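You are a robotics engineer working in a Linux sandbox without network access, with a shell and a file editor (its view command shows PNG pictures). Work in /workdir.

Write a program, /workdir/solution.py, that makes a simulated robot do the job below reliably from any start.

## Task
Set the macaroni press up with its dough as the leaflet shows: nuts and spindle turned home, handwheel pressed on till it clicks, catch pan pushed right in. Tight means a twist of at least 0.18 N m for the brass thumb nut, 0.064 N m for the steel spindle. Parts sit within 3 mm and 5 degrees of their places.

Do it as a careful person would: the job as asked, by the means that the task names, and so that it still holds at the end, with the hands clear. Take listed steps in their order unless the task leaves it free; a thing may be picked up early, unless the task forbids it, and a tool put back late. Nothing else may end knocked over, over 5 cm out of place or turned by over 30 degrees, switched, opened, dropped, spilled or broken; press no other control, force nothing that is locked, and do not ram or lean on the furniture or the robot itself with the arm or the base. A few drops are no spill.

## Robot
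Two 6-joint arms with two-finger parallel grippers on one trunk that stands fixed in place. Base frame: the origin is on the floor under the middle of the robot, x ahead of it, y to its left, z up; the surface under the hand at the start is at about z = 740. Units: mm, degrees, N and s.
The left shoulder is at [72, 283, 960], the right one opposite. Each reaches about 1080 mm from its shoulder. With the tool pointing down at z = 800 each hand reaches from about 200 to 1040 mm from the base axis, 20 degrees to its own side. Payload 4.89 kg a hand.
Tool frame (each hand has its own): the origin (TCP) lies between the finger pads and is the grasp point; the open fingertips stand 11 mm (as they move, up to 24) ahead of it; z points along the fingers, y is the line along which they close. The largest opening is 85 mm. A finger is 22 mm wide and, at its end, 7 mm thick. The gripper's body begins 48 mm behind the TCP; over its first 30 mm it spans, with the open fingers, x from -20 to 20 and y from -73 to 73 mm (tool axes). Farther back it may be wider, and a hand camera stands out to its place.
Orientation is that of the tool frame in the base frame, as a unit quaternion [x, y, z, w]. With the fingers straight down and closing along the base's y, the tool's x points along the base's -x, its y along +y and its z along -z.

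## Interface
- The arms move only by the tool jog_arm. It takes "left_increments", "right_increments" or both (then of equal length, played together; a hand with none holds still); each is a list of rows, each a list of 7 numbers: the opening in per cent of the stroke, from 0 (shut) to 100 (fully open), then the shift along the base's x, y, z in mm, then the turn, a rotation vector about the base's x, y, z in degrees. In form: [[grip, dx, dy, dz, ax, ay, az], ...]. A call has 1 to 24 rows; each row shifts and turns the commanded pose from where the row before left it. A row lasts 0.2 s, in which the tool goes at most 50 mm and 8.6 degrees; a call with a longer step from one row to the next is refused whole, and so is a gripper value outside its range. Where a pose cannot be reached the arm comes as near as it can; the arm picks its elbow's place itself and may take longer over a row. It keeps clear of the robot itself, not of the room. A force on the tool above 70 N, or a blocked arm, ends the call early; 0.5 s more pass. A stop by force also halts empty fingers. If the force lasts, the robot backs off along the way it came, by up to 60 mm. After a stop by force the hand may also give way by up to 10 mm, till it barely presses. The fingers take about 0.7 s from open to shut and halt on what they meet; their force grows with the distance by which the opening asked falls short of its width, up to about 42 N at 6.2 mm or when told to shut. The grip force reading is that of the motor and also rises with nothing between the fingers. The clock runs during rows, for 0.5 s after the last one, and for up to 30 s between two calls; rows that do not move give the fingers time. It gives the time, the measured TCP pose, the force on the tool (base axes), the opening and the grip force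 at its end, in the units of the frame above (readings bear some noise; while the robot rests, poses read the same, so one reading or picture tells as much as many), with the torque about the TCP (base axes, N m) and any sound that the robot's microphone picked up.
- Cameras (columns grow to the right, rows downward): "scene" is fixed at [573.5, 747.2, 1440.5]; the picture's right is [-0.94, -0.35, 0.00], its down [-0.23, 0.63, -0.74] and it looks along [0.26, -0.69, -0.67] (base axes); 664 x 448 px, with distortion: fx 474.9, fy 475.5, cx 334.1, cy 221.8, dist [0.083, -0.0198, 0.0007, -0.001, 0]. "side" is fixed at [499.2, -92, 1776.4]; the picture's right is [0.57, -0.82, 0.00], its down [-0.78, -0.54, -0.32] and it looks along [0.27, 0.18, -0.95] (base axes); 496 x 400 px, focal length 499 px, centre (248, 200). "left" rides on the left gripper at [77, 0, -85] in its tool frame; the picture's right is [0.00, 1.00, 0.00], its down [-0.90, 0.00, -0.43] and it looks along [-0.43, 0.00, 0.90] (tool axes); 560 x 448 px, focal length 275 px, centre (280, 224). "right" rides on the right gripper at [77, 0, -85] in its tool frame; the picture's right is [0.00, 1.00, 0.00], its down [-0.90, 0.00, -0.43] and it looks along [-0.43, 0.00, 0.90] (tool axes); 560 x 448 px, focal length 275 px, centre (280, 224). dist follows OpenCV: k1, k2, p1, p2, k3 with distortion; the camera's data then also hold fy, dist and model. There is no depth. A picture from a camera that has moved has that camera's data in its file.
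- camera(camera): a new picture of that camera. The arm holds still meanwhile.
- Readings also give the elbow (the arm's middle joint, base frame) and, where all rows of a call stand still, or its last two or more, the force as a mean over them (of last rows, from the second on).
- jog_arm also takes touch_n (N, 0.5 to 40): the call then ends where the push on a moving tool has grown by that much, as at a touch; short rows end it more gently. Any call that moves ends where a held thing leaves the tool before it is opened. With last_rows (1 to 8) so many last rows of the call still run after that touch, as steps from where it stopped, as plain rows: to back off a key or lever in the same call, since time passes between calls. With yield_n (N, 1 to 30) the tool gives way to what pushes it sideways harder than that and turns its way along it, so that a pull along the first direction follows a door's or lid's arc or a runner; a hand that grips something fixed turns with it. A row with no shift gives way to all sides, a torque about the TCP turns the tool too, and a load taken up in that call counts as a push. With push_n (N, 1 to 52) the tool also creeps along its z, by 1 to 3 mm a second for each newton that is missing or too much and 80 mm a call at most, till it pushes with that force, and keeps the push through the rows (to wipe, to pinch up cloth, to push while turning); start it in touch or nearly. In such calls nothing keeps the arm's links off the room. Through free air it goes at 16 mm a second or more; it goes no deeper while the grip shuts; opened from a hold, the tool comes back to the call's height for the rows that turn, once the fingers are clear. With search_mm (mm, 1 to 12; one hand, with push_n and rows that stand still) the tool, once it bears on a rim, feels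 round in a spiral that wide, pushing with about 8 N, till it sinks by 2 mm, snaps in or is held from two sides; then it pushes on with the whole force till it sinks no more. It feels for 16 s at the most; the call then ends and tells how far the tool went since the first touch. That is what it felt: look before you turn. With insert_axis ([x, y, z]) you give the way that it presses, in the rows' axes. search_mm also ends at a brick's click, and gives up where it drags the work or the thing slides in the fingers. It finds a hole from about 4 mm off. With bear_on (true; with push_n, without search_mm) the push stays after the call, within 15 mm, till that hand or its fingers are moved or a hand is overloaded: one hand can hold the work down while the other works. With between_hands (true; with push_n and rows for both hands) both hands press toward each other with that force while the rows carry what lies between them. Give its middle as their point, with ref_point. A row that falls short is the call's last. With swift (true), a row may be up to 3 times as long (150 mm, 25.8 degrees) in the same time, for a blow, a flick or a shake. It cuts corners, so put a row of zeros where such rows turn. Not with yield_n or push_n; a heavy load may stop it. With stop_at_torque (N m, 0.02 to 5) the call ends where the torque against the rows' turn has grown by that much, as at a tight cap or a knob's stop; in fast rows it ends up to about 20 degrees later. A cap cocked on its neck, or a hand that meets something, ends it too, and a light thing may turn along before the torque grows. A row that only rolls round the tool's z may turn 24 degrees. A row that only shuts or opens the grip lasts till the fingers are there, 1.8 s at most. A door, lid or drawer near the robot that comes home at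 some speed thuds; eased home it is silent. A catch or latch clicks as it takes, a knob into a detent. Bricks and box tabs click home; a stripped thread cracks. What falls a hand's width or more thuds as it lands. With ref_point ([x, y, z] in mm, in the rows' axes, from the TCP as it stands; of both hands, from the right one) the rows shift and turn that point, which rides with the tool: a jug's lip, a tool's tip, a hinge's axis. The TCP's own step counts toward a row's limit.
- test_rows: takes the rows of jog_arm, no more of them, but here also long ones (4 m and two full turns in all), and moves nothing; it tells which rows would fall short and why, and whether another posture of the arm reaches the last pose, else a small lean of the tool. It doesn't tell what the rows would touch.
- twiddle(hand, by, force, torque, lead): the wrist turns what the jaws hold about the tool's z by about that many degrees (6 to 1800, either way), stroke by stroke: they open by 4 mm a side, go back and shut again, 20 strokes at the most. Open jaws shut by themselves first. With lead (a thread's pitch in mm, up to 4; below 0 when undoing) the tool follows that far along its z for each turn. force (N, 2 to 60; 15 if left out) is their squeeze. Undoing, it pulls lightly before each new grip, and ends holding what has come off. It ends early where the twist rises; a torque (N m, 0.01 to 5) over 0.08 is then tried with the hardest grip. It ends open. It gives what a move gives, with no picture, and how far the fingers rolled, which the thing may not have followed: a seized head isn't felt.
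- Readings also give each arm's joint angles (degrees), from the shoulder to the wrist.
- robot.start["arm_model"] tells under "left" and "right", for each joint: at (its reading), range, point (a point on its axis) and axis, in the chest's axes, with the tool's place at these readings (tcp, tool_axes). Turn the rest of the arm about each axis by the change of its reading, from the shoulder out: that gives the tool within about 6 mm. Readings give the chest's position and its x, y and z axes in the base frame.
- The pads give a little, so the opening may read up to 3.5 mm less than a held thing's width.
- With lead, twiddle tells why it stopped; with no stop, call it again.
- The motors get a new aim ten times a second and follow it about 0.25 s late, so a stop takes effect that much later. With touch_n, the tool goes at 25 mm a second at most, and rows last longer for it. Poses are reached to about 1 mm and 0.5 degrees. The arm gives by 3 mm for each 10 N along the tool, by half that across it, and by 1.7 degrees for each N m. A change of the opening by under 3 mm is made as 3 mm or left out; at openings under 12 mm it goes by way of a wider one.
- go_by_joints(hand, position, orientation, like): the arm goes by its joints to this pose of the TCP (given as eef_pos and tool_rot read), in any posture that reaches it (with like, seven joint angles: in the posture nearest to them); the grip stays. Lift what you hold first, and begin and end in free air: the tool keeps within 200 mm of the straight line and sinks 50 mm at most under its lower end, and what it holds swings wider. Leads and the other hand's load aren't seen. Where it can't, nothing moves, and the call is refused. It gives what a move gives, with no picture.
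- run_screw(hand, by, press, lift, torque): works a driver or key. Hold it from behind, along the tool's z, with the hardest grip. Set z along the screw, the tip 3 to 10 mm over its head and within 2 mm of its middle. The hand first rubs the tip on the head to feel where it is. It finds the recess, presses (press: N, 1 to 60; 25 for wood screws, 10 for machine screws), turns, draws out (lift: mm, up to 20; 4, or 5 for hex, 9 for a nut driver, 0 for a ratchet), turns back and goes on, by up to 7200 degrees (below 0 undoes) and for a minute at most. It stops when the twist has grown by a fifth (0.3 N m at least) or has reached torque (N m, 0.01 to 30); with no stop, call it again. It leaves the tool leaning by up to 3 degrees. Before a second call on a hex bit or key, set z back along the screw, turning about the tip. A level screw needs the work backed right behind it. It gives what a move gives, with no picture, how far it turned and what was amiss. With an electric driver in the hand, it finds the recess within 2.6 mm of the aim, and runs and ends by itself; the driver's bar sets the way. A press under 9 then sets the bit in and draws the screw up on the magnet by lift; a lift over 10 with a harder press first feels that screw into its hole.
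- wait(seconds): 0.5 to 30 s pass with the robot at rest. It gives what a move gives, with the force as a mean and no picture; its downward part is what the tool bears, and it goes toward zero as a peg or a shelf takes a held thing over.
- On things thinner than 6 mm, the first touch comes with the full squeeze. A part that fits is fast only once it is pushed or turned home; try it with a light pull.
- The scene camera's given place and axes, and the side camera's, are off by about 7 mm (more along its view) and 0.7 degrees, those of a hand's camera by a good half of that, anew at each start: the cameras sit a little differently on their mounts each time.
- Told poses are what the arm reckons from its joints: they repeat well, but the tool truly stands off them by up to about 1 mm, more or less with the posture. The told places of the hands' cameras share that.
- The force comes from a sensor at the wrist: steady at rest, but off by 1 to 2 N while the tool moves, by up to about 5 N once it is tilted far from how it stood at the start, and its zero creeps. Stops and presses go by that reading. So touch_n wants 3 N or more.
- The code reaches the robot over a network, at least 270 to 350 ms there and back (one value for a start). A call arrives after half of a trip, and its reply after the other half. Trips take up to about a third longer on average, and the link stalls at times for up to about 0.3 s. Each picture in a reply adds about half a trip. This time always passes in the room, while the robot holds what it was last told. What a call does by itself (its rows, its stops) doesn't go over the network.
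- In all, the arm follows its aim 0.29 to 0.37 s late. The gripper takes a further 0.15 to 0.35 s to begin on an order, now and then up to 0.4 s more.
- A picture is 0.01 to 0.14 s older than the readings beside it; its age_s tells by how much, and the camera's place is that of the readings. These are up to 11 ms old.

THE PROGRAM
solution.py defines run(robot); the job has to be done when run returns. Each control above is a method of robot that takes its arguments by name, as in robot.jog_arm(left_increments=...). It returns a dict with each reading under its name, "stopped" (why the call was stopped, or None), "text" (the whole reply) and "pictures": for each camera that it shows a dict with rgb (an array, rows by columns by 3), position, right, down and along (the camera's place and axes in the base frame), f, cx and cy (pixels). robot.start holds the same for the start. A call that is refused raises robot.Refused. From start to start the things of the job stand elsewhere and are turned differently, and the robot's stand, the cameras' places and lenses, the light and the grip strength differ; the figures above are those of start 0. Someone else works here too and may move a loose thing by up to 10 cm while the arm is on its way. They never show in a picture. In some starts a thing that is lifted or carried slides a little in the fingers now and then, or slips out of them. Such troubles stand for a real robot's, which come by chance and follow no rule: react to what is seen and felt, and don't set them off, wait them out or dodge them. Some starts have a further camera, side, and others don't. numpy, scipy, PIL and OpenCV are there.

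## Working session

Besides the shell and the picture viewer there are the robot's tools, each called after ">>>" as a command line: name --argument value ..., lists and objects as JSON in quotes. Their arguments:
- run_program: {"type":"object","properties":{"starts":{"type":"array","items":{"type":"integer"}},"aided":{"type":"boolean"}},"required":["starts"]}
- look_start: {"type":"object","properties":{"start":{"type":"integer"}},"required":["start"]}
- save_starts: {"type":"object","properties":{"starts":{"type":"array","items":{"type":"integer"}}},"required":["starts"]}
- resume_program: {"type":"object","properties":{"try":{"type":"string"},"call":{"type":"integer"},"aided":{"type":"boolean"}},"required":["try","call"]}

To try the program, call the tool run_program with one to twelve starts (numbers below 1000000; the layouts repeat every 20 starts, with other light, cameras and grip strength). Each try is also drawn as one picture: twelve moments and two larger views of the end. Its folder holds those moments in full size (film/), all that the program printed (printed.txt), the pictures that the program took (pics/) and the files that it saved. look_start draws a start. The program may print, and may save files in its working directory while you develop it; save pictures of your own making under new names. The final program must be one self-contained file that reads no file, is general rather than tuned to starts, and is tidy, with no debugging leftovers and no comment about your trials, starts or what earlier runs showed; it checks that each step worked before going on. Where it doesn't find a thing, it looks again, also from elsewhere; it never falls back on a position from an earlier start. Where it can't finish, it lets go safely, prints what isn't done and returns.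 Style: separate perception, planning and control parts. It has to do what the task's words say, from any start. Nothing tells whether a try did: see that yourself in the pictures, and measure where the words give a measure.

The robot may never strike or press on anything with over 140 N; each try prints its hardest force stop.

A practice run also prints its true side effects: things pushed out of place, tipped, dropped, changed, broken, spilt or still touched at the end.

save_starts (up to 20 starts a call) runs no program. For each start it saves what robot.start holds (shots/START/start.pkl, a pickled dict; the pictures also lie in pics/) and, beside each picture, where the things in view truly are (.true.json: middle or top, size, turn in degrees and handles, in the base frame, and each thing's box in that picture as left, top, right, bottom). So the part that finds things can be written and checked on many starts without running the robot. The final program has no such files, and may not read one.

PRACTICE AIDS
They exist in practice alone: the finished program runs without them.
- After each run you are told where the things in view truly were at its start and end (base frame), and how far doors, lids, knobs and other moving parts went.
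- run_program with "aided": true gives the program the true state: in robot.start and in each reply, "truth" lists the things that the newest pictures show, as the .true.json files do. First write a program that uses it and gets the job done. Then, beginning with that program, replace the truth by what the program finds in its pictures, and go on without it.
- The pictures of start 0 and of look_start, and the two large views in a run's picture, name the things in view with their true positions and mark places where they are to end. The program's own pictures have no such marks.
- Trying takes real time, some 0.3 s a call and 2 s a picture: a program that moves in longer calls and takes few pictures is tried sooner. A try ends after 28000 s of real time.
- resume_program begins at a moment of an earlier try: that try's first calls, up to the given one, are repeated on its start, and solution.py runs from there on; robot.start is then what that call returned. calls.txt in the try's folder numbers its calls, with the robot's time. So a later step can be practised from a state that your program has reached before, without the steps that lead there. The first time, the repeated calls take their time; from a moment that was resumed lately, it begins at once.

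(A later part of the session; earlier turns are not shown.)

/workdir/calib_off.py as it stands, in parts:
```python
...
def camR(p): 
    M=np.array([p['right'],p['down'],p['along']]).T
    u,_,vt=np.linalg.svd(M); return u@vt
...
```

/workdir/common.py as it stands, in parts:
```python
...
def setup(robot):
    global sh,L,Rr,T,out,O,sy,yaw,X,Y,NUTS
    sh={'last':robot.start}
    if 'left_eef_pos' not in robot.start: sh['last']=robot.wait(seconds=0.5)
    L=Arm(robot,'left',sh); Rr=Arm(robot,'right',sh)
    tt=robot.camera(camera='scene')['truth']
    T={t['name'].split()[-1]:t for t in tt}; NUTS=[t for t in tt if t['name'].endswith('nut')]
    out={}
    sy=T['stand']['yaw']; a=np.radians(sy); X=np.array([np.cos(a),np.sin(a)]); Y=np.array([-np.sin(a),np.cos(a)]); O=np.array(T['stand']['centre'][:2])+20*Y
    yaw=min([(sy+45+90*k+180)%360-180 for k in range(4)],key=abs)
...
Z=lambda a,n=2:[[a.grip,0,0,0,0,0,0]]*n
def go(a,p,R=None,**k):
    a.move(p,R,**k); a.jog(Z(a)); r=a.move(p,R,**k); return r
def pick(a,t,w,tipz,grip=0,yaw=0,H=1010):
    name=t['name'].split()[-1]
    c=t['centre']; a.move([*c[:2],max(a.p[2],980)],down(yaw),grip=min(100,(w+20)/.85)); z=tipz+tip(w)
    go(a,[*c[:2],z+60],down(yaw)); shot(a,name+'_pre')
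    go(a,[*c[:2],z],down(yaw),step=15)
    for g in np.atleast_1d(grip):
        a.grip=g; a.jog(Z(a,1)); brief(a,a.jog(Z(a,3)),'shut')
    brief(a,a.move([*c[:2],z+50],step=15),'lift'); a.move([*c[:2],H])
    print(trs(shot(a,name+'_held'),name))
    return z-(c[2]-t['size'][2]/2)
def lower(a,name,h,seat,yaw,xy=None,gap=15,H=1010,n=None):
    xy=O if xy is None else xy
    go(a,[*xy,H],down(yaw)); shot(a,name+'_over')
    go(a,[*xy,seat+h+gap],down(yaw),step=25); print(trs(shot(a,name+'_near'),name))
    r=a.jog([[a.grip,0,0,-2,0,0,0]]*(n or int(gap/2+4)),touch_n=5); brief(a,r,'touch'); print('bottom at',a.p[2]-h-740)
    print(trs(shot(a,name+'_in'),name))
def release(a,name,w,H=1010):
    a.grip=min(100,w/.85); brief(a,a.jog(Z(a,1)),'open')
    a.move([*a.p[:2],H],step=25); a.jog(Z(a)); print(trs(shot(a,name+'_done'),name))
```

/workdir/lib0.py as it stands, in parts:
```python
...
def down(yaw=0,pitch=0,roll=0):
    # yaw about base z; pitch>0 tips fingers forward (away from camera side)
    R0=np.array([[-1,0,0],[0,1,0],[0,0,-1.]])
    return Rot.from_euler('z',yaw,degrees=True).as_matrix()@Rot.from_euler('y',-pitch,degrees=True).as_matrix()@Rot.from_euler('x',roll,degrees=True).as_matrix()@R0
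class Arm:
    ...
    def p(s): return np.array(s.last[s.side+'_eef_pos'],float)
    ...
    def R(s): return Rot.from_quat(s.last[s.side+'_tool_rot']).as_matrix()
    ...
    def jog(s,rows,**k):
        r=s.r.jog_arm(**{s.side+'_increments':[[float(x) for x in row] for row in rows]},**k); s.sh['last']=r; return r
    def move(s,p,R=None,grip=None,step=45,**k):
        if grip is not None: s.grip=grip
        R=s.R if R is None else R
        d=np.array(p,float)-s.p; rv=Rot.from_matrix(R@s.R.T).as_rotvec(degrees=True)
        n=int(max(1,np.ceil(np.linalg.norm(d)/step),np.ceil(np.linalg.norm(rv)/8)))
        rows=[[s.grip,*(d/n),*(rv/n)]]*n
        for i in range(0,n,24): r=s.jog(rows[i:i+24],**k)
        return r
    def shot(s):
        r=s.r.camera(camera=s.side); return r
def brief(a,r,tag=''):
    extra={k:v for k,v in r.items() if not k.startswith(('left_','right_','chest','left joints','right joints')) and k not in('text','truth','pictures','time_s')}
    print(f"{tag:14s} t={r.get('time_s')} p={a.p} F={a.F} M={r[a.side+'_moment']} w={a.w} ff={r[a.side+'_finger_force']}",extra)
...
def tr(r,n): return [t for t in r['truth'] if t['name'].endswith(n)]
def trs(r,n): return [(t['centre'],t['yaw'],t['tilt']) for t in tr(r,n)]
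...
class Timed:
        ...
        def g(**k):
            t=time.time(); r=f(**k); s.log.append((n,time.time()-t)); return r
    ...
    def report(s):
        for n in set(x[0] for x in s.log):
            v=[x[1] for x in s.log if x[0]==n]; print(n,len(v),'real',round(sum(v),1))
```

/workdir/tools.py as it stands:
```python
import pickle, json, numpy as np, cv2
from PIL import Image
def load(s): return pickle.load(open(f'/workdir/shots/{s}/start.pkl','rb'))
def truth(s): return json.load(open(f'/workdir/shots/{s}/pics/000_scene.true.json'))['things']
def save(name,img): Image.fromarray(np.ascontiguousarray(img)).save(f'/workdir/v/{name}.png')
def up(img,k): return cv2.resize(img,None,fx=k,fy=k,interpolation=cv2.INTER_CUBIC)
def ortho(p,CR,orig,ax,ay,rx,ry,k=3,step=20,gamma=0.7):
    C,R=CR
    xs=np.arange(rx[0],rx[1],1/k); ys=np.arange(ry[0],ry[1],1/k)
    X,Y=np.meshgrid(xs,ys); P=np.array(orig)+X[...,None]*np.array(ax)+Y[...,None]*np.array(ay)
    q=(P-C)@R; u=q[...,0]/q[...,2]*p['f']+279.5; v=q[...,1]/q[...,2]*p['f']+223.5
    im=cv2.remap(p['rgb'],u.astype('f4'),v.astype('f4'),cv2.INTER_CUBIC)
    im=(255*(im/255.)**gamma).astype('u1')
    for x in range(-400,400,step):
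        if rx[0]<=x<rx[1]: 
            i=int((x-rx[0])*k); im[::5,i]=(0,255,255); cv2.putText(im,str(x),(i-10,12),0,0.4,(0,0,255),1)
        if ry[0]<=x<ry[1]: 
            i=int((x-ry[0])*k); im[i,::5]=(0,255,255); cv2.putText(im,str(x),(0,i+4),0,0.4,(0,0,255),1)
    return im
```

```bash
cd /workdir; cut -c1-220 runs/008*/printed.txt | head -24; tail -2 runs/008*/calls.txt
```

```text
shut      t=454.7 p=[ 609.8 -340.7  768.2] F=[-0.8  1.   0.8] M=[-0.16, -0.1, 0.0] w=27.7 ff=30.7 j6=-5.8 {}
lift      t=456.5 p=[ 610.4 -339.7  817.4] F=[-0.4  0.7 -0.1] M=[-0.09, -0.05, 0.0] w=27.7 ff=30.5 j6=-5.7 {}
[([562.0, 0.0, 930.0], 3.0, 0), ([610.0, -339.0, 990.0], 52.0, 1)]
[([562.0, 0.0, 930.0], 3.0, 0), ([689.0, 27.0, 949.0], 52.0, 0)]
touch     t=471.7 p=[689.2  27.  963.2] F=[-0.4  0.5  1.6] M=[-0.08, -0.03, 0.0] w=27.7 ff=30.9 j6=25.2 {'stopped': "stopped in row 6 (right hand): the force on the tool changed by as much as was asked; the commanded pos
bottom at 195.3638694126672
[([562.0, 0.0, 930.0], 3.0, 0), ([689.0, 27.0, 943.0], 52.0, 0)]
push      t=473.9 p=[689.2  27.  963.2] F=[-1.   0.   5.4] M=[-0.08, -0.07, 0.0] w=27.7 ff=30.4 j6=25.2 {}
start     t=476.3 p=[688.4  26.4 961.9] F=[-1.4  0.6  3.1] M=[-0.1, 0.01, 0.0] w=27.7 ff=30.7 j6=165.7 {}
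[([562.0, 0.0, 930.0], 3.0, 0), ([688.0, 26.0, 941.0], -88.0, 0)]
regrip    t=482.0 p=[689.   26.2 961.3] F=[-0.4 -1.   0.7] M=[-0.2, -0.05, 0.01] w=27.7 ff=30.4 j6=-160.0 {}
turn      t=486.2 p=[688.2  26.7 960.1] F=[-4.2  0.2  3.1] M=[-0.02, 0.08, 0.03] w=27.3 ff=30.9 j6=160.1 {}
[([562.0, 0.0, 930.0], 3.0, 0), ([687.0, 26.0, 936.0], -57.0, 0)]
regrip    t=492.1 p=[689.2  26.3 959.6] F=[-0.6  0.1  0.8] M=[-0.16, -0.09, -0.01] w=26.1 ff=29.9 j6=-159.9 {}
turn      t=496.3 p=[688.6  27.4 958.5] F=[-0.7  2.9  3.4] M=[0.08, -0.01, 0.03] w=26.1 ff=30.5 j6=160.0 {}
[([562.0, 0.0, 930.0], 3.0, 0), ([687.0, 26.0, 935.0], -22.0, 0)]
regrip    t=501.9 p=[689.   26.4 957.9] F=[ 0.2 -1.7  1.6] M=[-0.16, -0.05, 0.01] w=26.1 ff=31.3 j6=-160.1 {}
turn      t=506.0 p=[688.7  27.4 956.7] F=[0.1 2.9 2.9] M=[-0.11, -0.05, 0.03] w=26.1 ff=31.0 j6=159.8 {}
[([562.0, 0.0, 930.0], 3.0, 0), ([687.0, 26.0, 934.0], 24.0, 0)]
regrip    t=511.6 p=[688.9  26.2 956.3] F=[ 0.1 -0.2  1.8] M=[-0.19, -0.06, 0.02] w=26.1 ff=30.6 j6=-160.0 {}
turn      t=515.8 p=[688.2  26.9 955.1] F=[-0.9  3.4  3.6] M=[-0.15, -0.01, 0.03] w=26.1 ff=30.5 j6=160.0 {}
[([562.0, 0.0, 930.0], 3.0, 0), ([687.0, 26.0, 933.0], 68.0, 0)]
regrip    t=521.4 p=[688.6  26.3 955. ] F=[ 0.4 -0.8  1.6] M=[-0.19, -0.03, 0.02] w=26.1 ff=30.6 j6=-160.0 {}
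turn      t=525.6 p=[688.1  26.9 953.9] F=[-3.2 -1.4  3.9] M=[-0.09, -0.03, 0.02] w=26.1 ff=31.4 j6=160.3 {}
236 551.1 s jog_arm
237 551.4 s camera
```

```bash
cd /workdir; ls runs/008_start13/film runs/008_start13/pics | head -40; sed -n '95,150p' runs/008_start13/calls.txt | tr '\n' ';'
```

```text
runs/008_start13/film:
00_106s.png
01_120s.png
02_143s.png
03_159s.png
04_179s.png
05_201s.png
06_237s.png
07_264s.png
08_398s.png
09_435s.png
10_516s.png
11_552s.png

runs/008_start13/pics:
231_right.json
231_right.png
232_scene.json
232_scene.png
238_right.json
238_right.png
247_right.json
247_right.png
251_right.json
251_right.png
255_right.json
255_right.png
257_right.json
257_right.png
281_right.json
281_right.png
95 140.5 s jog_arm;96 140.9 s camera;97 142.8 s jog_arm;98 144.2 s jog_arm;99 145.4 s jog_arm;100 145.7 s camera;101 148.3 s jog_arm;102 148.6 s camera;103 150.3 s jog_arm;104 152.1 s jog_arm;105 153.5 s jog_arm;106 153.9 s camera;107 156.0 s jog_arm;108 157.8 s jog_arm;109 159.1 s jog_arm;110 160.3 s jog_arm;111 160.6 s camera;112 162.8 s jog_arm;113 164.1 s jog_arm;114 165.3 s jog_arm;115 167.0 s jog_arm;116 168.7 s jog_arm;117 170.3 s jog_arm;118 172.1 s jog_arm;119 172.4 s camera;120 174.5 s jog_arm;121 175.8 s jog_arm;122 177.0 s jog_arm;123 177.4 s camera;124 179.3 s jog_arm;125 180.6 s jog_arm;126 181.8 s jog_arm;127 182.2 s camera;128 185.5 s jog_arm;129 185.9 s camera;130 187.9 s jog_arm;131 189.6 s jog_arm;132 191.1 s jog_arm;133 191.4 s camera;134 194.1 s jog_arm;135 197.5 s jog_arm;136 199.5 s jog_arm;137 200.8 s jog_arm;138 202.0 s jog_arm;139 202.3 s camera;140 204.4 s jog_arm;141 205.8 s jog_arm;142 206.9 s jog_arm;143 209.1 s jog_arm;144 210.7 s jog_arm;145 212.3 s jog_arm;146 214.2 s jog_arm;147 214.7 s camera;148 218.5 s jog_arm;149 219.8 s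 jog_arm;150 221.1 s jog_arm;
```

View /workdir/runs/008_start13/film.png

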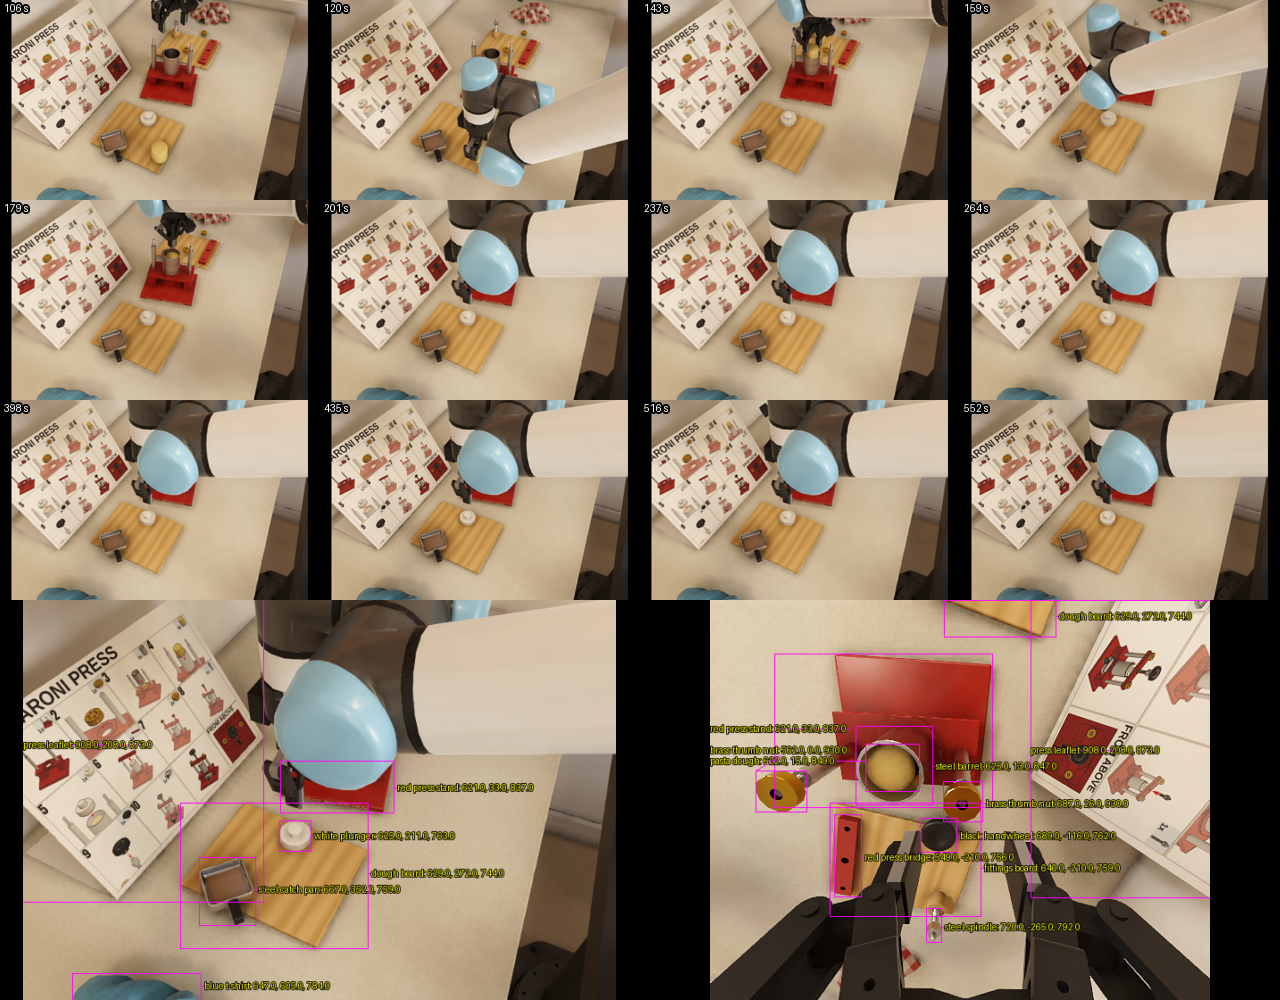

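```bash
cd /workdir
python3 - <<'EOF'
import re
s=open('common.py').read()
s=s.replace("tt=robot.camera(camera='scene')['truth']","tt=robot.start['truth']")
s=s.replace("""    print(trs(shot(a,name+'_held'),name))
    return""","""    cc=shot(a,name+'_held'); print(trs(cc,name))
    if a.w<w-8:
        print('SLIPPED'); return pick(a,tr(cc,name)[0],w,tipz,grip,yaw,H)
    return""")
open('common.py','w').write(s)
EOF
cat > explore7.py <<'EOF'
def strokes(robot,a,name,pitch,torque,wopen,n=12):
    for i in range(n):
        back=sh['last'][a.side+'_joint angles'][6]+160
        a.grip=wopen/.85; m=int(np.ceil(back/23.5)); ax=-a.R[:,2]
        a.jog(Z(a,1)+[[a.grip,0,0,0,*(ax*back/m)]]*m+Z(a,1)+[[0,0,0,0,0,0,0]]); a.grip=0; brief(a,sh['last'],'regrip')
        r=a.jog([[0,0,0,-pitch*20/360,*(-ax*20)]]*15,stop_at_torque=torque); brief(a,r,'turn'); print(trs(r,name))
        if r['stopped']: break
    brief(a,a.jog(Z(a,3)),'hold')
def run(robot):
    robot=Timed(robot)
    setup(robot)
    a=L; t=T['pan']; py=np.radians(t['yaw']); PY=np.array([-np.sin(py),np.cos(py),0]); c=np.array(t['centre'])
    Rg=down(t['yaw']+90,25); zt=Rg[:,2]; g=c-40*PY; g[2]=762; p=g-zt*13
    a.move(p-zt*80+[0,0,60],Rg,grip=45); go(a,p-zt*60,Rg); shot(a,'pan_pre'); go(a,p,Rg,step=15); a.grip=0; brief(a,a.jog(Z(a,3)),'shut')
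    a.move(p+[0,0,120],step=20); print(trs(shot(a,'pan_held'),'pan'))
    Rp=down(sy+90,25); Y3=np.r_[Y,0]; q=np.r_[O,762+3+3]-Y3*(57.5+72)-Rp[:,2]*13
    a.move(q+[0,0,120],Rp); go(a,q,Rp,step=20); print(trs(shot(a,'pan_near'),'pan'),O)
    brief(a,a.jog([[0,0,0,-1,0,0,0]]*8,touch_n=4),'down'); print(trs(sh['last'],'pan'))
    a.jog([[0,0,0,1,0,0,0]])
    brief(a,a.jog([[0,*(Y3*4),0,0,0]]*21,touch_n=6),'in'); print(trs(shot(a,'pan_in'),'pan'))
    brief(a,a.jog([[0,*(Y3*1),0,0,0]]*6,touch_n=10),'in2'); print(trs(sh['last'],'pan'))
    a.grip=40; a.jog(Z(a,1)); a.move(a.p-a.R[:,2]*60,step=20); print(trs(shot(a,'pan_done'),'pan')); a.move(a.p+[0,60,150]); a.move([560,300,1020],down())
    a=Rr
    by=min([(T['bridge']['yaw']+180*k+180)%360-180 for k in range(2)],key=abs); ty=min([(sy+180*k+180)%360-180 for k in range(2)],key=abs)
    h=pick(Rr,T['bridge'],30,751,yaw=by); lower(Rr,'bridge',h,908,ty,gap=35); release(Rr,'bridge',45)
    s=T['spindle']
    h=pick(a,s,21,836-27,yaw=0,H=1040); lower(a,'spindle',h,918,0,gap=14,H=1045)
    brief(a,a.jog(Z(a,3),push_n=5),'push'); print(trs(sh['last'],'spindle'))
    brief(a,a.jog([[0,0,0,0,0,0,-20]]*6,push_n=4),'start'); print(trs(sh['last'],'spindle'))
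    strokes(robot,a,'spindle',1.75,0.12,36)
    release(a,'spindle',40,H=1055)
    top=tr(sh['last'],'spindle')[0]['foot_top_z'][1]
    a.move([600,-300,1050],down())
    h=pick(a,T['handwheel'],56,775-15,H=1055); lower(a,'handwheel',h,top-6,0,gap=14,H=1058)
    for f in (10,20,35):
        brief(a,a.jog(Z(a,6),push_n=f),'push'); print(trs(sh['last'],'handwheel'))
    release(a,'handwheel',75,H=1058)
    robot.report()
EOF
cat lib0.py common.py explore7.py > solution.py
```

```text
(no output)
```

>>> run_program --starts '[2]' --aided true

```text
start 2: the program ran to its end; ended at 229 s after 135 calls; force stops 0; side effects: none; picture: runs/009_start2/film.png
truly, at the start (base frame, mm): red press stand middle [683.0, -132.0, 837.0], turned -164.0 degrees; brass macaroni die middle [592.0, 73.0, 757.0], turned -154.0 degrees; steel barrel middle [791.0, 34.0, 786.0], turned -137.0 degrees; pasta dough middle [649.0, 176.0, 776.0], turned -48.0 degrees; white plunger middle [701.0, 63.0, 763.0], turned -86.0 degrees; red press bridge middle [580.0, -352.0, 756.0], turned 87.0 degrees; steel catch pan middle [764.0, 200.0, 759.0], turned -101.0 degrees; brass thumb nut middle [677.0, -274.0, 757.0], turned -127.0 degrees; brass thumb nut middle [667.0, -424.0, 757.0], turned 137.0 degrees; steel spindle middle [759.0, -414.0, 792.0], turned -89.0 degrees; black handwheel middle [777.0, -342.0, 762.0], turned 97.0 degrees; fittings board middle [677.0, -361.0, 759.0], turned -89.0 degrees; dough board middle [696.0, 108.0, 744.0], turned -86.0 degrees; blue t-shirt middle [698.0, 454.0, 784.0], its own corners (two of the hem, then the upper outer ends) [[809.0, 458.0, 743.0], [695.0, 455.0, 741.0], [798.0, 525.0, 741.0], [773.0, 395.0,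 741.0]], the middle of its top edge [575.0, 486.0, 743.0], 12% lying open
truly, at the end (base frame, mm): red press stand middle [683.0, -132.0, 837.0], turned -164.0 degrees; brass macaroni die middle [592.0, 73.0, 757.0], turned -154.0 degrees; steel barrel middle [791.0, 34.0, 786.0], turned -137.0 degrees; pasta dough middle [649.0, 176.0, 776.0], turned -48.0 degrees; white plunger middle [701.0, 63.0, 763.0], turned -86.0 degrees; red press bridge middle [689.0, -151.0, 915.0], turned 16.0 degrees; steel catch pan middle [665.0, -69.0, 764.0], turned -164.0 degrees; brass thumb nut middle [677.0, -274.0, 757.0], turned -127.0 degrees; brass thumb nut middle [667.0, -424.0, 757.0], turned 137.0 degrees; steel spindle middle [689.0, -151.0, 950.0], turned 90.0 degrees; black handwheel middle [689.0, -151.0, 995.0], turned 98.0 degrees; blue t-shirt middle [698.0, 454.0, 784.0], its own corners (two of the hem, then the upper outer ends) [[809.0, 458.0, 743.0], [695.0, 455.0, 741.0], [798.0, 525.0, 741.0], [773.0, 395.0, 741.0]], the middle of its top edge [575.0, 486.0, 743.0], 12% lying open; dough board middle [696.0, 108.0, 744.0], turned -86.0 degrees; fittings board middle [677.0, -361.0, 759.0], turned -89.0 degrees; press leaflet middle [958.0, 92.0, 873.0], turned -87.0 degrees
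.8 ff=37.1 j6=140.0 {}
[([688.0, -151.0, 956.0], -98.0, 0)]
regrip    t=143.1 p=[ 688.3 -151.3  998.8] F=[0.1 0.1 0. ] M=[-0.02, -0.01, 0.03] w=20.8 ff=36.7 j6=-160.1 {}
turn      t=147.0 p=[ 688.4 -151.   995.8] F=[0.2 0.  0.4] M=[0.02, -0.01, 0.03] w=20.8 ff=36.9 j6=139.9 {}
[([688.0, -151.0, 953.0], -38.0, 0)]
regrip    t=152.4 p=[ 688.6 -151.1  997.2] F=[-0.3  0.   0.1] M=[-0.01, -0.05, 0.01] w=20.8 ff=36.9 j6=-159.8 {}
turn      t=155.9 p=[ 688.8 -151.7  995. ] F=[ 0.9 -0.7  0.2] M=[-0.04, -0.03, 0.34] w=21.1 ff=36.7 j6=76.1 {'stopped': 'stopped in row 14 (right hand): the torque grew by the amount asked; the commanded pose is now the measured one'}
[([688.0, -151.0, 950.0], 90.0, 1)]
hold      t=157.5 p=[ 688.7 -151.6  995. ] F=[ 0.1 -0.5  0.3] M=[-0.08, -0.1, 0.24] w=21.1 ff=36.8 j6=75.0 {}
open      t=159.0 p=[ 688.7 -151.6  995. ] F=[-0.2 -0.1 -0.1] M=[0.01, -0.05, 0.01] w=40.0 ff=0.2 j6=75.5 {}
[([688.0, -152.0, 950.0], 90.0, 0)]
shut      t=180.1 p=[ 776.8 -342.1  780. ] F=[-0.2  0.3  0.5] M=[-0.06, -0.08, 0.02] w=0.0 ff=27.7 j6=-4.2 {}
lift      t=181.8 p=[ 777.1 -341.8  829.3] F=[ 0.   0.4 -0.7] M=[-0.07, -0.03, 0.0] w=0.0 ff=27.9 j6=-4.2 {}
[([682.0, -358.0, 762.0], 97.0, 0)]
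SLIPPED
shut      t=199.4 p=[ 681.6 -357.6  779.8] F=[ 0.1  0.4 -0.1] M=[-0.07, -0.02, 0.03] w=55.2 ff=36.4 j6=-6.9 {}
lift      t=201.2 p=[ 682.3 -358.1  829.6] F=[-0.1  0.3 -0.9] M=[-0.03, -0.04, -0.03] w=55.2 ff=36.6 j6=-6.9 {}
[([682.0, -358.0, 1038.0], 98.0, 0)]
[([689.0, -151.0, 1014.0], 98.0, 1)]
touch     t=216.3 p=[ 688.5 -151.3 1014.8] F=[0.  0.3 1.2] M=[-0.04, -0.06, 0.01] w=55.2 ff=36.6 j6=11.8 {'stopped': "stopped in row 11 (right hand): the force on the tool changed by as much as was asked; the commanded pose now lies on the row's line, as far along as the tool got"}
bottom at 244.08803257292595
[([688.0, -151.0, 997.0], 98.0, 1)]
push      t=218.9 p=[ 688.7 -151.  1014.5] F=[0.  0.3 9.9] M=[0.01, 0.11, 0.01] w=55.2 ff=36.6 j6=11.8 {}
[([689.0, -151.0, 996.0], 98.0, 1)]
push      t=221.1 p=[ 688.4 -151.1 1013.2] F=[-2.7 -1.2 20.3] M=[0.03, 0.14, 0.01] w=55.2 ff=36.3 j6=11.8 {'heard': 'snap'}
[([688.0, -151.0, 995.0], 98.0, 0)]
push      t=223.2 p=[ 688.6 -151.5 1012.6] F=[-5.4 -1.3 34.9] M=[-0.16, 0.01, -0.05] w=55.2 ff=36.8 j6=11.9 {}
[([689.0, -152.0, 995.0], 98.0, 0)]
open      t=225.7 p=[ 689.4 -151.5 1012.6] F=[-0.1  0.7  0. ] M=[-0.11, -0.05, 0.01] w=74.8 ff=0.0 j6=11.9 {}
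[([689.0, -151.0, 995.0], 98.0, 0)]
camera 25 real 21.8
jog_arm 110 real 236.3
```

```bash
cd /workdir; cut -c1-135 runs/009*/printed.txt | head -50
```

```text
shut      t=12.8 p=[718.9 208.2 775.6] F=[-3.8  0.2  3.4] M=[-0.28, -0.29, -0.07] w=16.1 ff=36.6 j6=-4.8 {}
[([765.0, 201.0, 875.0], -101.0, 0)]
[([663.0, -62.0, 777.0], -164.0, 23)] [ 688.51274712 -151.22523392]
down      t=25.9 p=[652.  -22.  771.9] F=[-1.6  2.4 -0.3] M=[-0.28, -0.22, 0.07] w=16.1 ff=36.9 j6=-51.4 {}
[([664.0, -63.0, 770.0], -164.0, 23)]
in        t=28.8 p=[653.3 -28.3 772. ] F=[-1.4  1.9 -0.6] M=[-0.25, -0.19, 0.07] w=16.1 ff=36.7 j6=-50.9 {'stopped': "stopped in row 4 
[([665.0, -68.0, 770.0], -164.0, 23)]
in2       t=31.1 p=[653.8 -28.5 772. ] F=[-0.8  3.3 -0.6] M=[-0.29, -0.07, 0.1] w=16.1 ff=37.4 j6=-50.8 {'stopped': "stopped in row 6 (
[([665.0, -69.0, 770.0], -164.0, 23)]
[([665.0, -69.0, 764.0], -164.0, 0)]
shut      t=56.5 p=[ 579.7 -352.1  774.4] F=[-0.2 -0.4  0. ] M=[-0.05, -0.06, -0.02] w=30.0 ff=36.8 j6=-94.3 {}
lift      t=58.3 p=[ 580.3 -352.4  824.4] F=[ 0.   0.1 -3.4] M=[-0.03, -0.02, 0.01] w=30.0 ff=36.0 j6=-94.4 {}
[([580.0, -352.0, 992.0], 87.0, 0)]
[([688.0, -151.0, 951.0], 16.0, 0)]
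touch     t=76.1 p=[ 688.8 -151.   933.4] F=[ 0.  -0.2 -2.1] M=[0.02, -0.04, 0.02] w=30.0 ff=37.0 j6=-4.5 {'stopped': "stopped in row 2
bottom at 167.73263304512477
[([689.0, -151.0, 915.0], 16.0, 0)]
open      t=78.1 p=[ 689.  -150.9  933.5] F=[ 0.2  0.1 -0.1] M=[0.0, 0.02, 0.01] w=44.9 ff=0.1 j6=-4.5 {}
[([689.0, -151.0, 915.0], 16.0, 0)]
shut      t=96.2 p=[ 759.2 -414.3  832.7] F=[-0.2 -0.1  0.4] M=[-0.04, -0.08, 0.02] w=20.8 ff=37.0 j6=-10.4 {}
lift      t=98.0 p=[ 758.9 -413.7  883.3] F=[-0.2  0.1 -1.2] M=[-0.03, -0.07, -0.01] w=20.8 ff=36.7 j6=-10.4 {}
[([758.0, -414.0, 1000.0], -90.0, 1)]
[([688.0, -151.0, 976.0], -89.0, 1)]
touch     t=112.6 p=[ 688.5 -151.4 1004. ] F=[ 0.5 -0.5  1.4] M=[0.0, 0.06, -0.01] w=20.8 ff=36.9 j6=11.6 {'stopped': "stopped in row 9
bottom at 179.21555015664467
[([688.0, -151.0, 964.0], -89.0, 0)]
push      t=114.6 p=[ 688.5 -151.2 1003.9] F=[-0.5  0.2  4.5] M=[-0.03, 0.02, 0.01] w=20.8 ff=37.0 j6=11.6 {}
[([688.0, -151.0, 964.0], -89.0, 0)]
start     t=116.8 p=[ 688.4 -150.9 1002.8] F=[ 0.  -0.2  3.3] M=[0.03, 0.02, 0.02] w=20.8 ff=37.0 j6=131.9 {}
[([688.0, -151.0, 962.0], 150.0, 0)]
regrip    t=122.2 p=[ 688.3 -151.1 1001.3] F=[-0.4  0.5  0.1] M=[-0.03, 0.02, 0.01] w=20.8 ff=37.0 j6=-159.9 {}
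turn      t=127.4 p=[ 688.1 -151.1 1000.4] F=[ 0.4 -0.4 -0.3] M=[-0.1, -0.05, -0.02] w=20.8 ff=37.1 j6=140.0 {}
[([688.0, -151.0, 961.0], -159.0, 0)]
regrip    t=133.8 p=[ 688.4 -151.2 1001.6] F=[-0.4  0.   2.3] M=[-0.02, -0.06, -0.02] w=20.8 ff=36.6 j6=-159.8 {}
turn      t=137.7 p=[ 688.2 -151.2  998.3] F=[-0.5  0.5  0.2] M=[0.03, -0.2, 0.01] w=20.8 ff=37.1 j6=140.0 {}
[([688.0, -151.0, 956.0], -98.0, 0)]
regrip    t=143.1 p=[ 688.3 -151.3  998.8] F=[0.1 0.1 0. ] M=[-0.02, -0.01, 0.03] w=20.8 ff=36.7 j6=-160.1 {}
turn      t=147.0 p=[ 688.4 -151.   995.8] F=[0.2 0.  0.4] M=[0.02, -0.01, 0.03] w=20.8 ff=36.9 j6=139.9 {}
[([688.0, -151.0, 953.0], -38.0, 0)]
regrip    t=152.4 p=[ 688.6 -151.1  997.2] F=[-0.3  0.   0.1] M=[-0.01, -0.05, 0.01] w=20.8 ff=36.9 j6=-159.8 {}
turn      t=155.9 p=[ 688.8 -151.7  995. ] F=[ 0.9 -0.7  0.2] M=[-0.04, -0.03, 0.34] w=21.1 ff=36.7 j6=76.1 {'stopped': 'stopped in row
[([688.0, -151.0, 950.0], 90.0, 1)]
hold      t=157.5 p=[ 688.7 -151.6  995. ] F=[ 0.1 -0.5  0.3] M=[-0.08, -0.1, 0.24] w=21.1 ff=36.8 j6=75.0 {}
open      t=159.0 p=[ 688.7 -151.6  995. ] F=[-0.2 -0.1 -0.1] M=[0.01, -0.05, 0.01] w=40.0 ff=0.2 j6=75.5 {}
[([688.0, -152.0, 950.0], 90.0, 0)]
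shut      t=180.1 p=[ 776.8 -342.1  780. ] F=[-0.2  0.3  0.5] M=[-0.06, -0.08, 0.02] w=0.0 ff=27.7 j6=-4.2 {}
lift      t=181.8 p=[ 777.1 -341.8  829.3] F=[ 0.   0.4 -0.7] M=[-0.07, -0.03, 0.0] w=0.0 ff=27.9 j6=-4.2 {}
[([682.0, -358.0, 762.0], 97.0, 0)]
SLIPPED
shut      t=199.4 p=[ 681.6 -357.6  779.8] F=[ 0.1  0.4 -0.1] M=[-0.07, -0.02, 0.03] w=55.2 ff=36.4 j6=-6.9 {}
```

```bash
cd /workdir
python3 -c "
from tools import *
from calib_off import camR
from scipy.spatial.transform import Rotation as Rot
o=pickle.load(open('runs/009_start2/ex.pkl','rb')); print(list(o))
t=[o[n]['rgb'][:380,90:470] for n in ['pan_pre','pan_held','pan_near','pan_done','spindle_pre','spindle_over','spindle_near','spindle_done','handwheel_over','handwheel_done']]
save('a',np.vstack([np.hstack(t[:5]),np.hstack(t[5:])]))
A=[];B=[]
for s in range(20):
    d=load(s)
    for h in ('left','right'):
        R=Rot.from_quat(d[h+'_tool_rot']).as_matrix(); p=d['pictures'][h]
        A.append(Rot.from_matrix(R.T@camR(p)).as_matrix()); B.append(R.T@(p['position']-d[h+'_eef_pos']))
print(np.mean(A,0).round(4),np.std(A,0).max(),np.mean(B,0),np.std(B,0))
"; ls runs/009_start2/pics | grep right.png | tail -8 | tr '\n' ' '
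```

```text
['pan_pre', 'pan_held', 'pan_near', 'pan_in', 'pan_done', 'bridge_pre', 'bridge_held', 'bridge_over', 'bridge_near', 'bridge_in', 'bridge_done', 'spindle_pre', 'spindle_held', 'spindle_over', 'spindle_near', 'spindle_in', 'spindle_done', 'handwheel_pre', 'handwheel_held', 'handwheel_over', 'handwheel_near', 'handwheel_in', 'handwheel_done']
[[-2.000e-04 -9.024e-01 -4.308e-01]
 [ 1.000e+00 -3.000e-04  2.000e-04]
 [-3.000e-04 -4.308e-01  9.024e-01]] 0.001050694362269729 [ 77.10787837  -0.1152353  -85.16026133] [0.65899136 0.64087228 0.28322726]
122_right.png 131_right.png 137_right.png 146_right.png 150_right.png 155_right.png 157_right.png 165_right.png 
```

View /workdir/v/a.png

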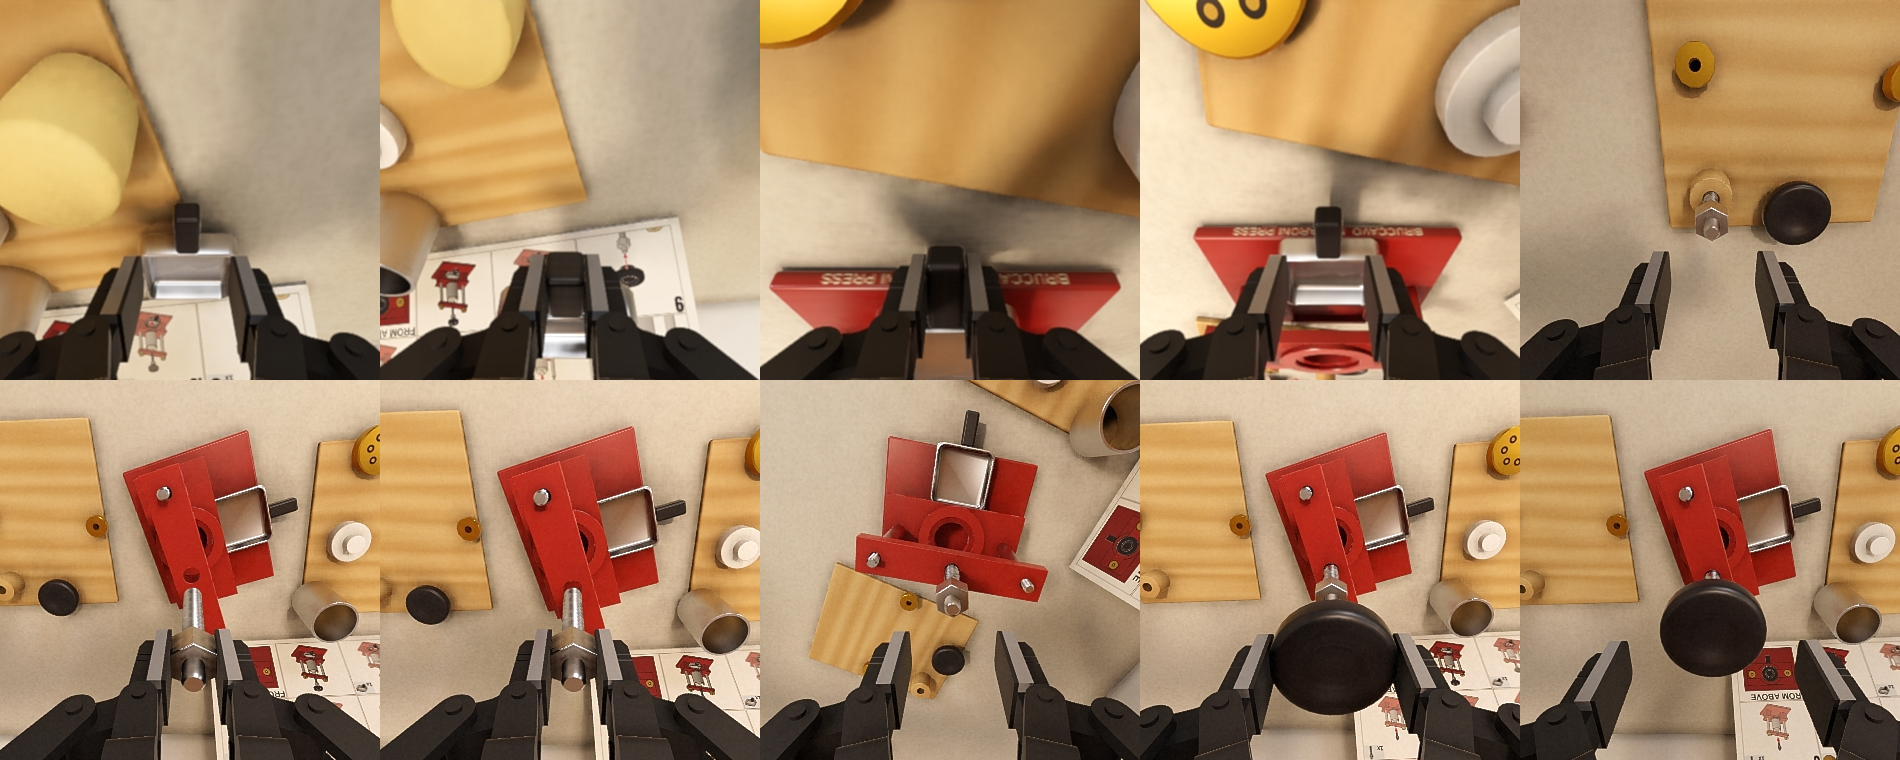

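```bash
cd /workdir; python3 -c "
from tools import *
from calib_off import camR
from scipy.spatial.transform import Rotation as Rot
np.set_printoptions(precision=2,suppress=True)
for f,s in (('runs/009_start2/ex.pkl',2),('runs/007_start13/ex.pkl',13)):
  o=pickle.load(open(f,'rb')); d=load(s)
  for h in ('left','right'):
    B=np.array([p['R'].T@(p['position']-p['p']) for p in o.values() if p['side']==h])
    R=Rot.from_quat(d[h+'_tool_rot']).as_matrix()
    print(s,h,B.mean(0),B.std(0),'start',R.T@(d['pictures'][h]['position']-d[h+'_eef_pos']))
"
cat > collect.py <<'EOF'
def run(robot):
    setup(robot); rng=np.random.default_rng(int(robot.start['left_eef_pos'][0]*10))
    def glide(a,p,R):
        d=np.array(p,float)-a.p; rv=Rot.from_matrix(R@a.R.T).as_rotvec(degrees=True)
        pure=False
        n=int(max(2,np.ceil(np.linalg.norm(d)/45)+1,np.ceil(np.linalg.norm(rv)/8.3)+1))
        w=np.ones(n); w[-1]=0.3; w/=w.sum()
        rows=[[a.grip,*(d*k),*(rv*k)] for k in w]
        for i in range(0,n,24): r=a.jog(rows[i:i+24])
        if r['stopped']: print(r['stopped'])
    def snap(a,name):
        c=a.shot(); out[a.side+':'+name]=dict(c['pictures'][a.side],p=a.p,R=a.R,side=a.side,w=a.w,truth=c['truth'])
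    for a,sg in ((L,1),(Rr,-1)):
        for i,(x,y,z) in enumerate(((540,300,1030),(730,330,1020),(690,170,1030))):
            glide(a,[x,O[1]*0+sg*y+T['stand']['centre'][1],z],down()); snap(a,'survey%d'%i)
        for i,(yw,z,pitch) in enumerate(((-60,1000,0),(0,1030,-12),(60,1000,0))):
            R=down(yw*sg,pitch); p=np.r_[O,z]+R[:,0]*[1,1,0]*(-30 if pitch==0 else -70)
            glide(a,p,R); snap(a,'stand%d'%i)
        names=['die','barrel','dough','plunger','pan'] if sg>0 else ['bridge','nut0','nut1','spindle','handwheel']
        first=True
        for n in names:
            t=NUTS[int(n[3])] if n.startswith('nut') else T[n]
            c=np.array(t['centre'])+np.r_[rng.uniform(-6,6,2),0]
            z={'barrel':915,'spindle':925,'bridge':900}.get(n,880)
            if first: glide(a,[c[0],O[1]+sg*230,1000],down()); first=False
            near=np.hypot(*(c[:2]-O))<215
            if near: z=max(z,905)
            glide(a,[*a.p[:2],max(a.p[2],960)],down()); glide(a,[c[0]+10,c[1],960],down())
            glide(a,[c[0]+10,c[1],z],down()); snap(a,n+'_a')
            glide(a,[c[0]+60,c[1]+sg*65,z],down()); snap(a,n+'_b')
        glide(a,[*a.p[:2],1000],down()); glide(a,[520,O[1]+sg*380,1020],down())
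    out['start']=robot.start
    pickle.dump(out,open('ex.pkl','wb'))
EOF
cat lib0.py common.py collect.py > solution.py
```

```text
2 left [ 75.94   0.05 -84.6 ] [0.24 0.57 0.14] start [ 76.   -0.9 -85. ]
2 right [ 77.52  -0.66 -85.56] [0.41 0.51 0.2 ] start [ 77.7  -0.9 -85.6]
13 left [ 76.15  -0.09 -84.96] [0.24 0.29 0.17] start [ 75.9   -0.35 -84.8 ]
13 right [ 76.84  -0.61 -85.4 ] [0.62 0.42 0.18] start [ 77.   -1.1 -85.4]
```

>>> run_program --starts '[0,1]' --aided true

```text
start 0: the program ran to its end; ended at 127 s after 90 calls; force stops 0; side effects: none; picture: runs/010_start0/film.png
truly, at the start (base frame, mm): red press stand middle [702.0, 12.0, 837.0], turned -82.0 degrees; brass macaroni die middle [622.0, 345.0, 757.0], turned 104.0 degrees; steel barrel middle [848.0, 215.0, 786.0], turned -46.0 degrees; pasta dough middle [698.0, 353.0, 776.0], turned -169.0 degrees; white plunger middle [612.0, 240.0, 761.0], turned 141.0 degrees; red press bridge middle [640.0, -209.0, 756.0], turned -88.0 degrees; steel catch pan middle [797.0, 312.0, 759.0], turned -90.0 degrees; brass thumb nut middle [729.0, -139.0, 757.0], turned -78.0 degrees; brass thumb nut middle [739.0, -235.0, 757.0], turned -106.0 degrees; steel spindle middle [811.0, -260.0, 792.0], turned -88.0 degrees; black handwheel middle [863.0, -163.0, 757.0], turned 84.0 degrees; fittings board middle [730.0, -207.0, 759.0], turned -88.0 degrees; dough board middle [740.0, 260.0, 744.0], turned -90.0 degrees
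truly, at the end (base frame, mm): red press stand middle [702.0, 12.0, 837.0], turned -82.0 degrees; brass macaroni die middle [622.0, 345.0, 757.0], turned 104.0 degrees; steel barrel middle [848.0, 215.0, 786.0], turned -46.0 degrees; pasta dough middle [698.0, 353.0, 776.0], turned -169.0 degrees; white plunger middle [612.0, 240.0, 761.0], turned 141.0 degrees; red press bridge middle [640.0, -209.0, 756.0], turned -88.0 degrees; steel catch pan middle [797.0, 312.0, 759.0], turned -90.0 degrees; brass thumb nut middle [729.0, -139.0, 757.0], turned -78.0 degrees; brass thumb nut middle [739.0, -235.0, 757.0], turned -106.0 degrees; steel spindle middle [811.0, -260.0, 792.0], turned -88.0 degrees; black handwheel middle [863.0, -163.0, 757.0], turned 84.0 degrees; red napkin middle [719.0, -509.0, 758.0], its own corners [[714.0, -594.0, 741.0], [632.0, -475.0, 741.0], [662.0, -463.0, 741.0], [818.0, -476.0, 741.0]], 29% lying open; dough board middle [740.0, 260.0, 744.0], turned -90.0 degrees; fittings board middle [730.0, -207.0, 759.0], turned -88.0 degrees; blue t-shirt middle [748.0, 604.0, 784.0], its own corners (two of the hem, then the upper outer ends) [[859.0, 608.0, 743.0], [745.0, 605.0, 741.0], [848.0, 675.0, 741.0], [823.0, 545.0, 741.0]], the middle of its top edge [625.0, 636.0, 743.0], 12% lying open

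start 1: the program ran to its end; ended at 126 s after 90 calls; force stops 0; side effects: none; picture: runs/010_start1/film.png
truly, at the start (base frame, mm): red press stand middle [593.0, -23.0, 837.0], turned -7.0 degrees; brass macaroni die middle [491.0, 165.0, 757.0], turned 83.0 degrees; steel barrel middle [668.0, 176.0, 786.0], turned -95.0 degrees; pasta dough middle [494.0, 260.0, 776.0], turned 179.0 degrees; white plunger middle [586.0, 184.0, 763.0], turned -95.0 degrees; red press bridge middle [501.0, -274.0, 756.0], turned -78.0 degrees; steel catch pan middle [637.0, 291.0, 759.0], turned 49.0 degrees; brass thumb nut middle [551.0, -159.0, 752.0], turned -114.0 degrees; brass thumb nut middle [552.0, -280.0, 757.0], turned 72.0 degrees; steel spindle middle [679.0, -293.0, 792.0], turned -78.0 degrees; black handwheel middle [669.0, -216.0, 762.0], turned 43.0 degrees; dough board middle [588.0, 229.0, 744.0], turned -95.0 degrees; fittings board middle [589.0, -256.0, 759.0], turned -78.0 degrees; blue t-shirt middle [598.0, 554.0, 784.0], its own corners (two of the hem, then the upper outer ends) [[709.0, 558.0, 743.0], [595.0, 555.0, 741.0], [698.0, 625.0, 741.0], [673.0, 495.0, 741.0]], the middle of its top edge [475.0, 586.0, 743.0], 12% lying open; press leaflet middle [849.0, 148.0, 873.0], turned -96.0 degrees
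truly, at the end (base frame, mm): red press stand middle [593.0, -23.0, 837.0], turned -7.0 degrees; brass macaroni die middle [491.0, 165.0, 757.0], turned 83.0 degrees; steel barrel middle [668.0, 176.0, 786.0], turned -95.0 degrees; pasta dough middle [494.0, 260.0, 776.0], turned 179.0 degrees; white plunger middle [586.0, 184.0, 763.0], turned -95.0 degrees; red press bridge middle [501.0, -274.0, 756.0], turned -78.0 degrees; steel catch pan middle [637.0, 291.0, 759.0], turned 49.0 degrees; brass thumb nut middle [551.0, -159.0, 752.0], turned -114.0 degrees; brass thumb nut middle [552.0, -280.0, 757.0], turned 72.0 degrees; steel spindle middle [679.0, -293.0, 792.0], turned -78.0 degrees; black handwheel middle [669.0, -216.0, 762.0], turned 43.0 degrees; blue t-shirt middle [598.0, 554.0, 784.0], its own corners (two of the hem, then the upper outer ends) [[709.0, 558.0, 743.0], [595.0, 555.0, 741.0], [698.0, 625.0, 741.0], [673.0, 495.0, 741.0]], the middle of its top edge [475.0, 586.0, 743.0], 12% lying open; fittings board middle [589.0, -256.0, 759.0], turned -78.0 degrees; red napkin middle [569.0, -559.0, 758.0], its own corners [[564.0, -644.0, 741.0], [482.0, -525.0, 741.0], [512.0, -513.0, 741.0], [668.0, -526.0, 741.0]], 29% lying open; dough board middle [588.0, 229.0, 744.0], turned -95.0 degrees; press leaflet middle [849.0, 148.0, 873.0], turned -96.0 degrees
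```

```bash
ls /workdir/runs
```

```text
002_start4
003_start4
004_start4
005_start13
006_start13
007_start13
008_start13
009_start2
010_start0
010_start1
```

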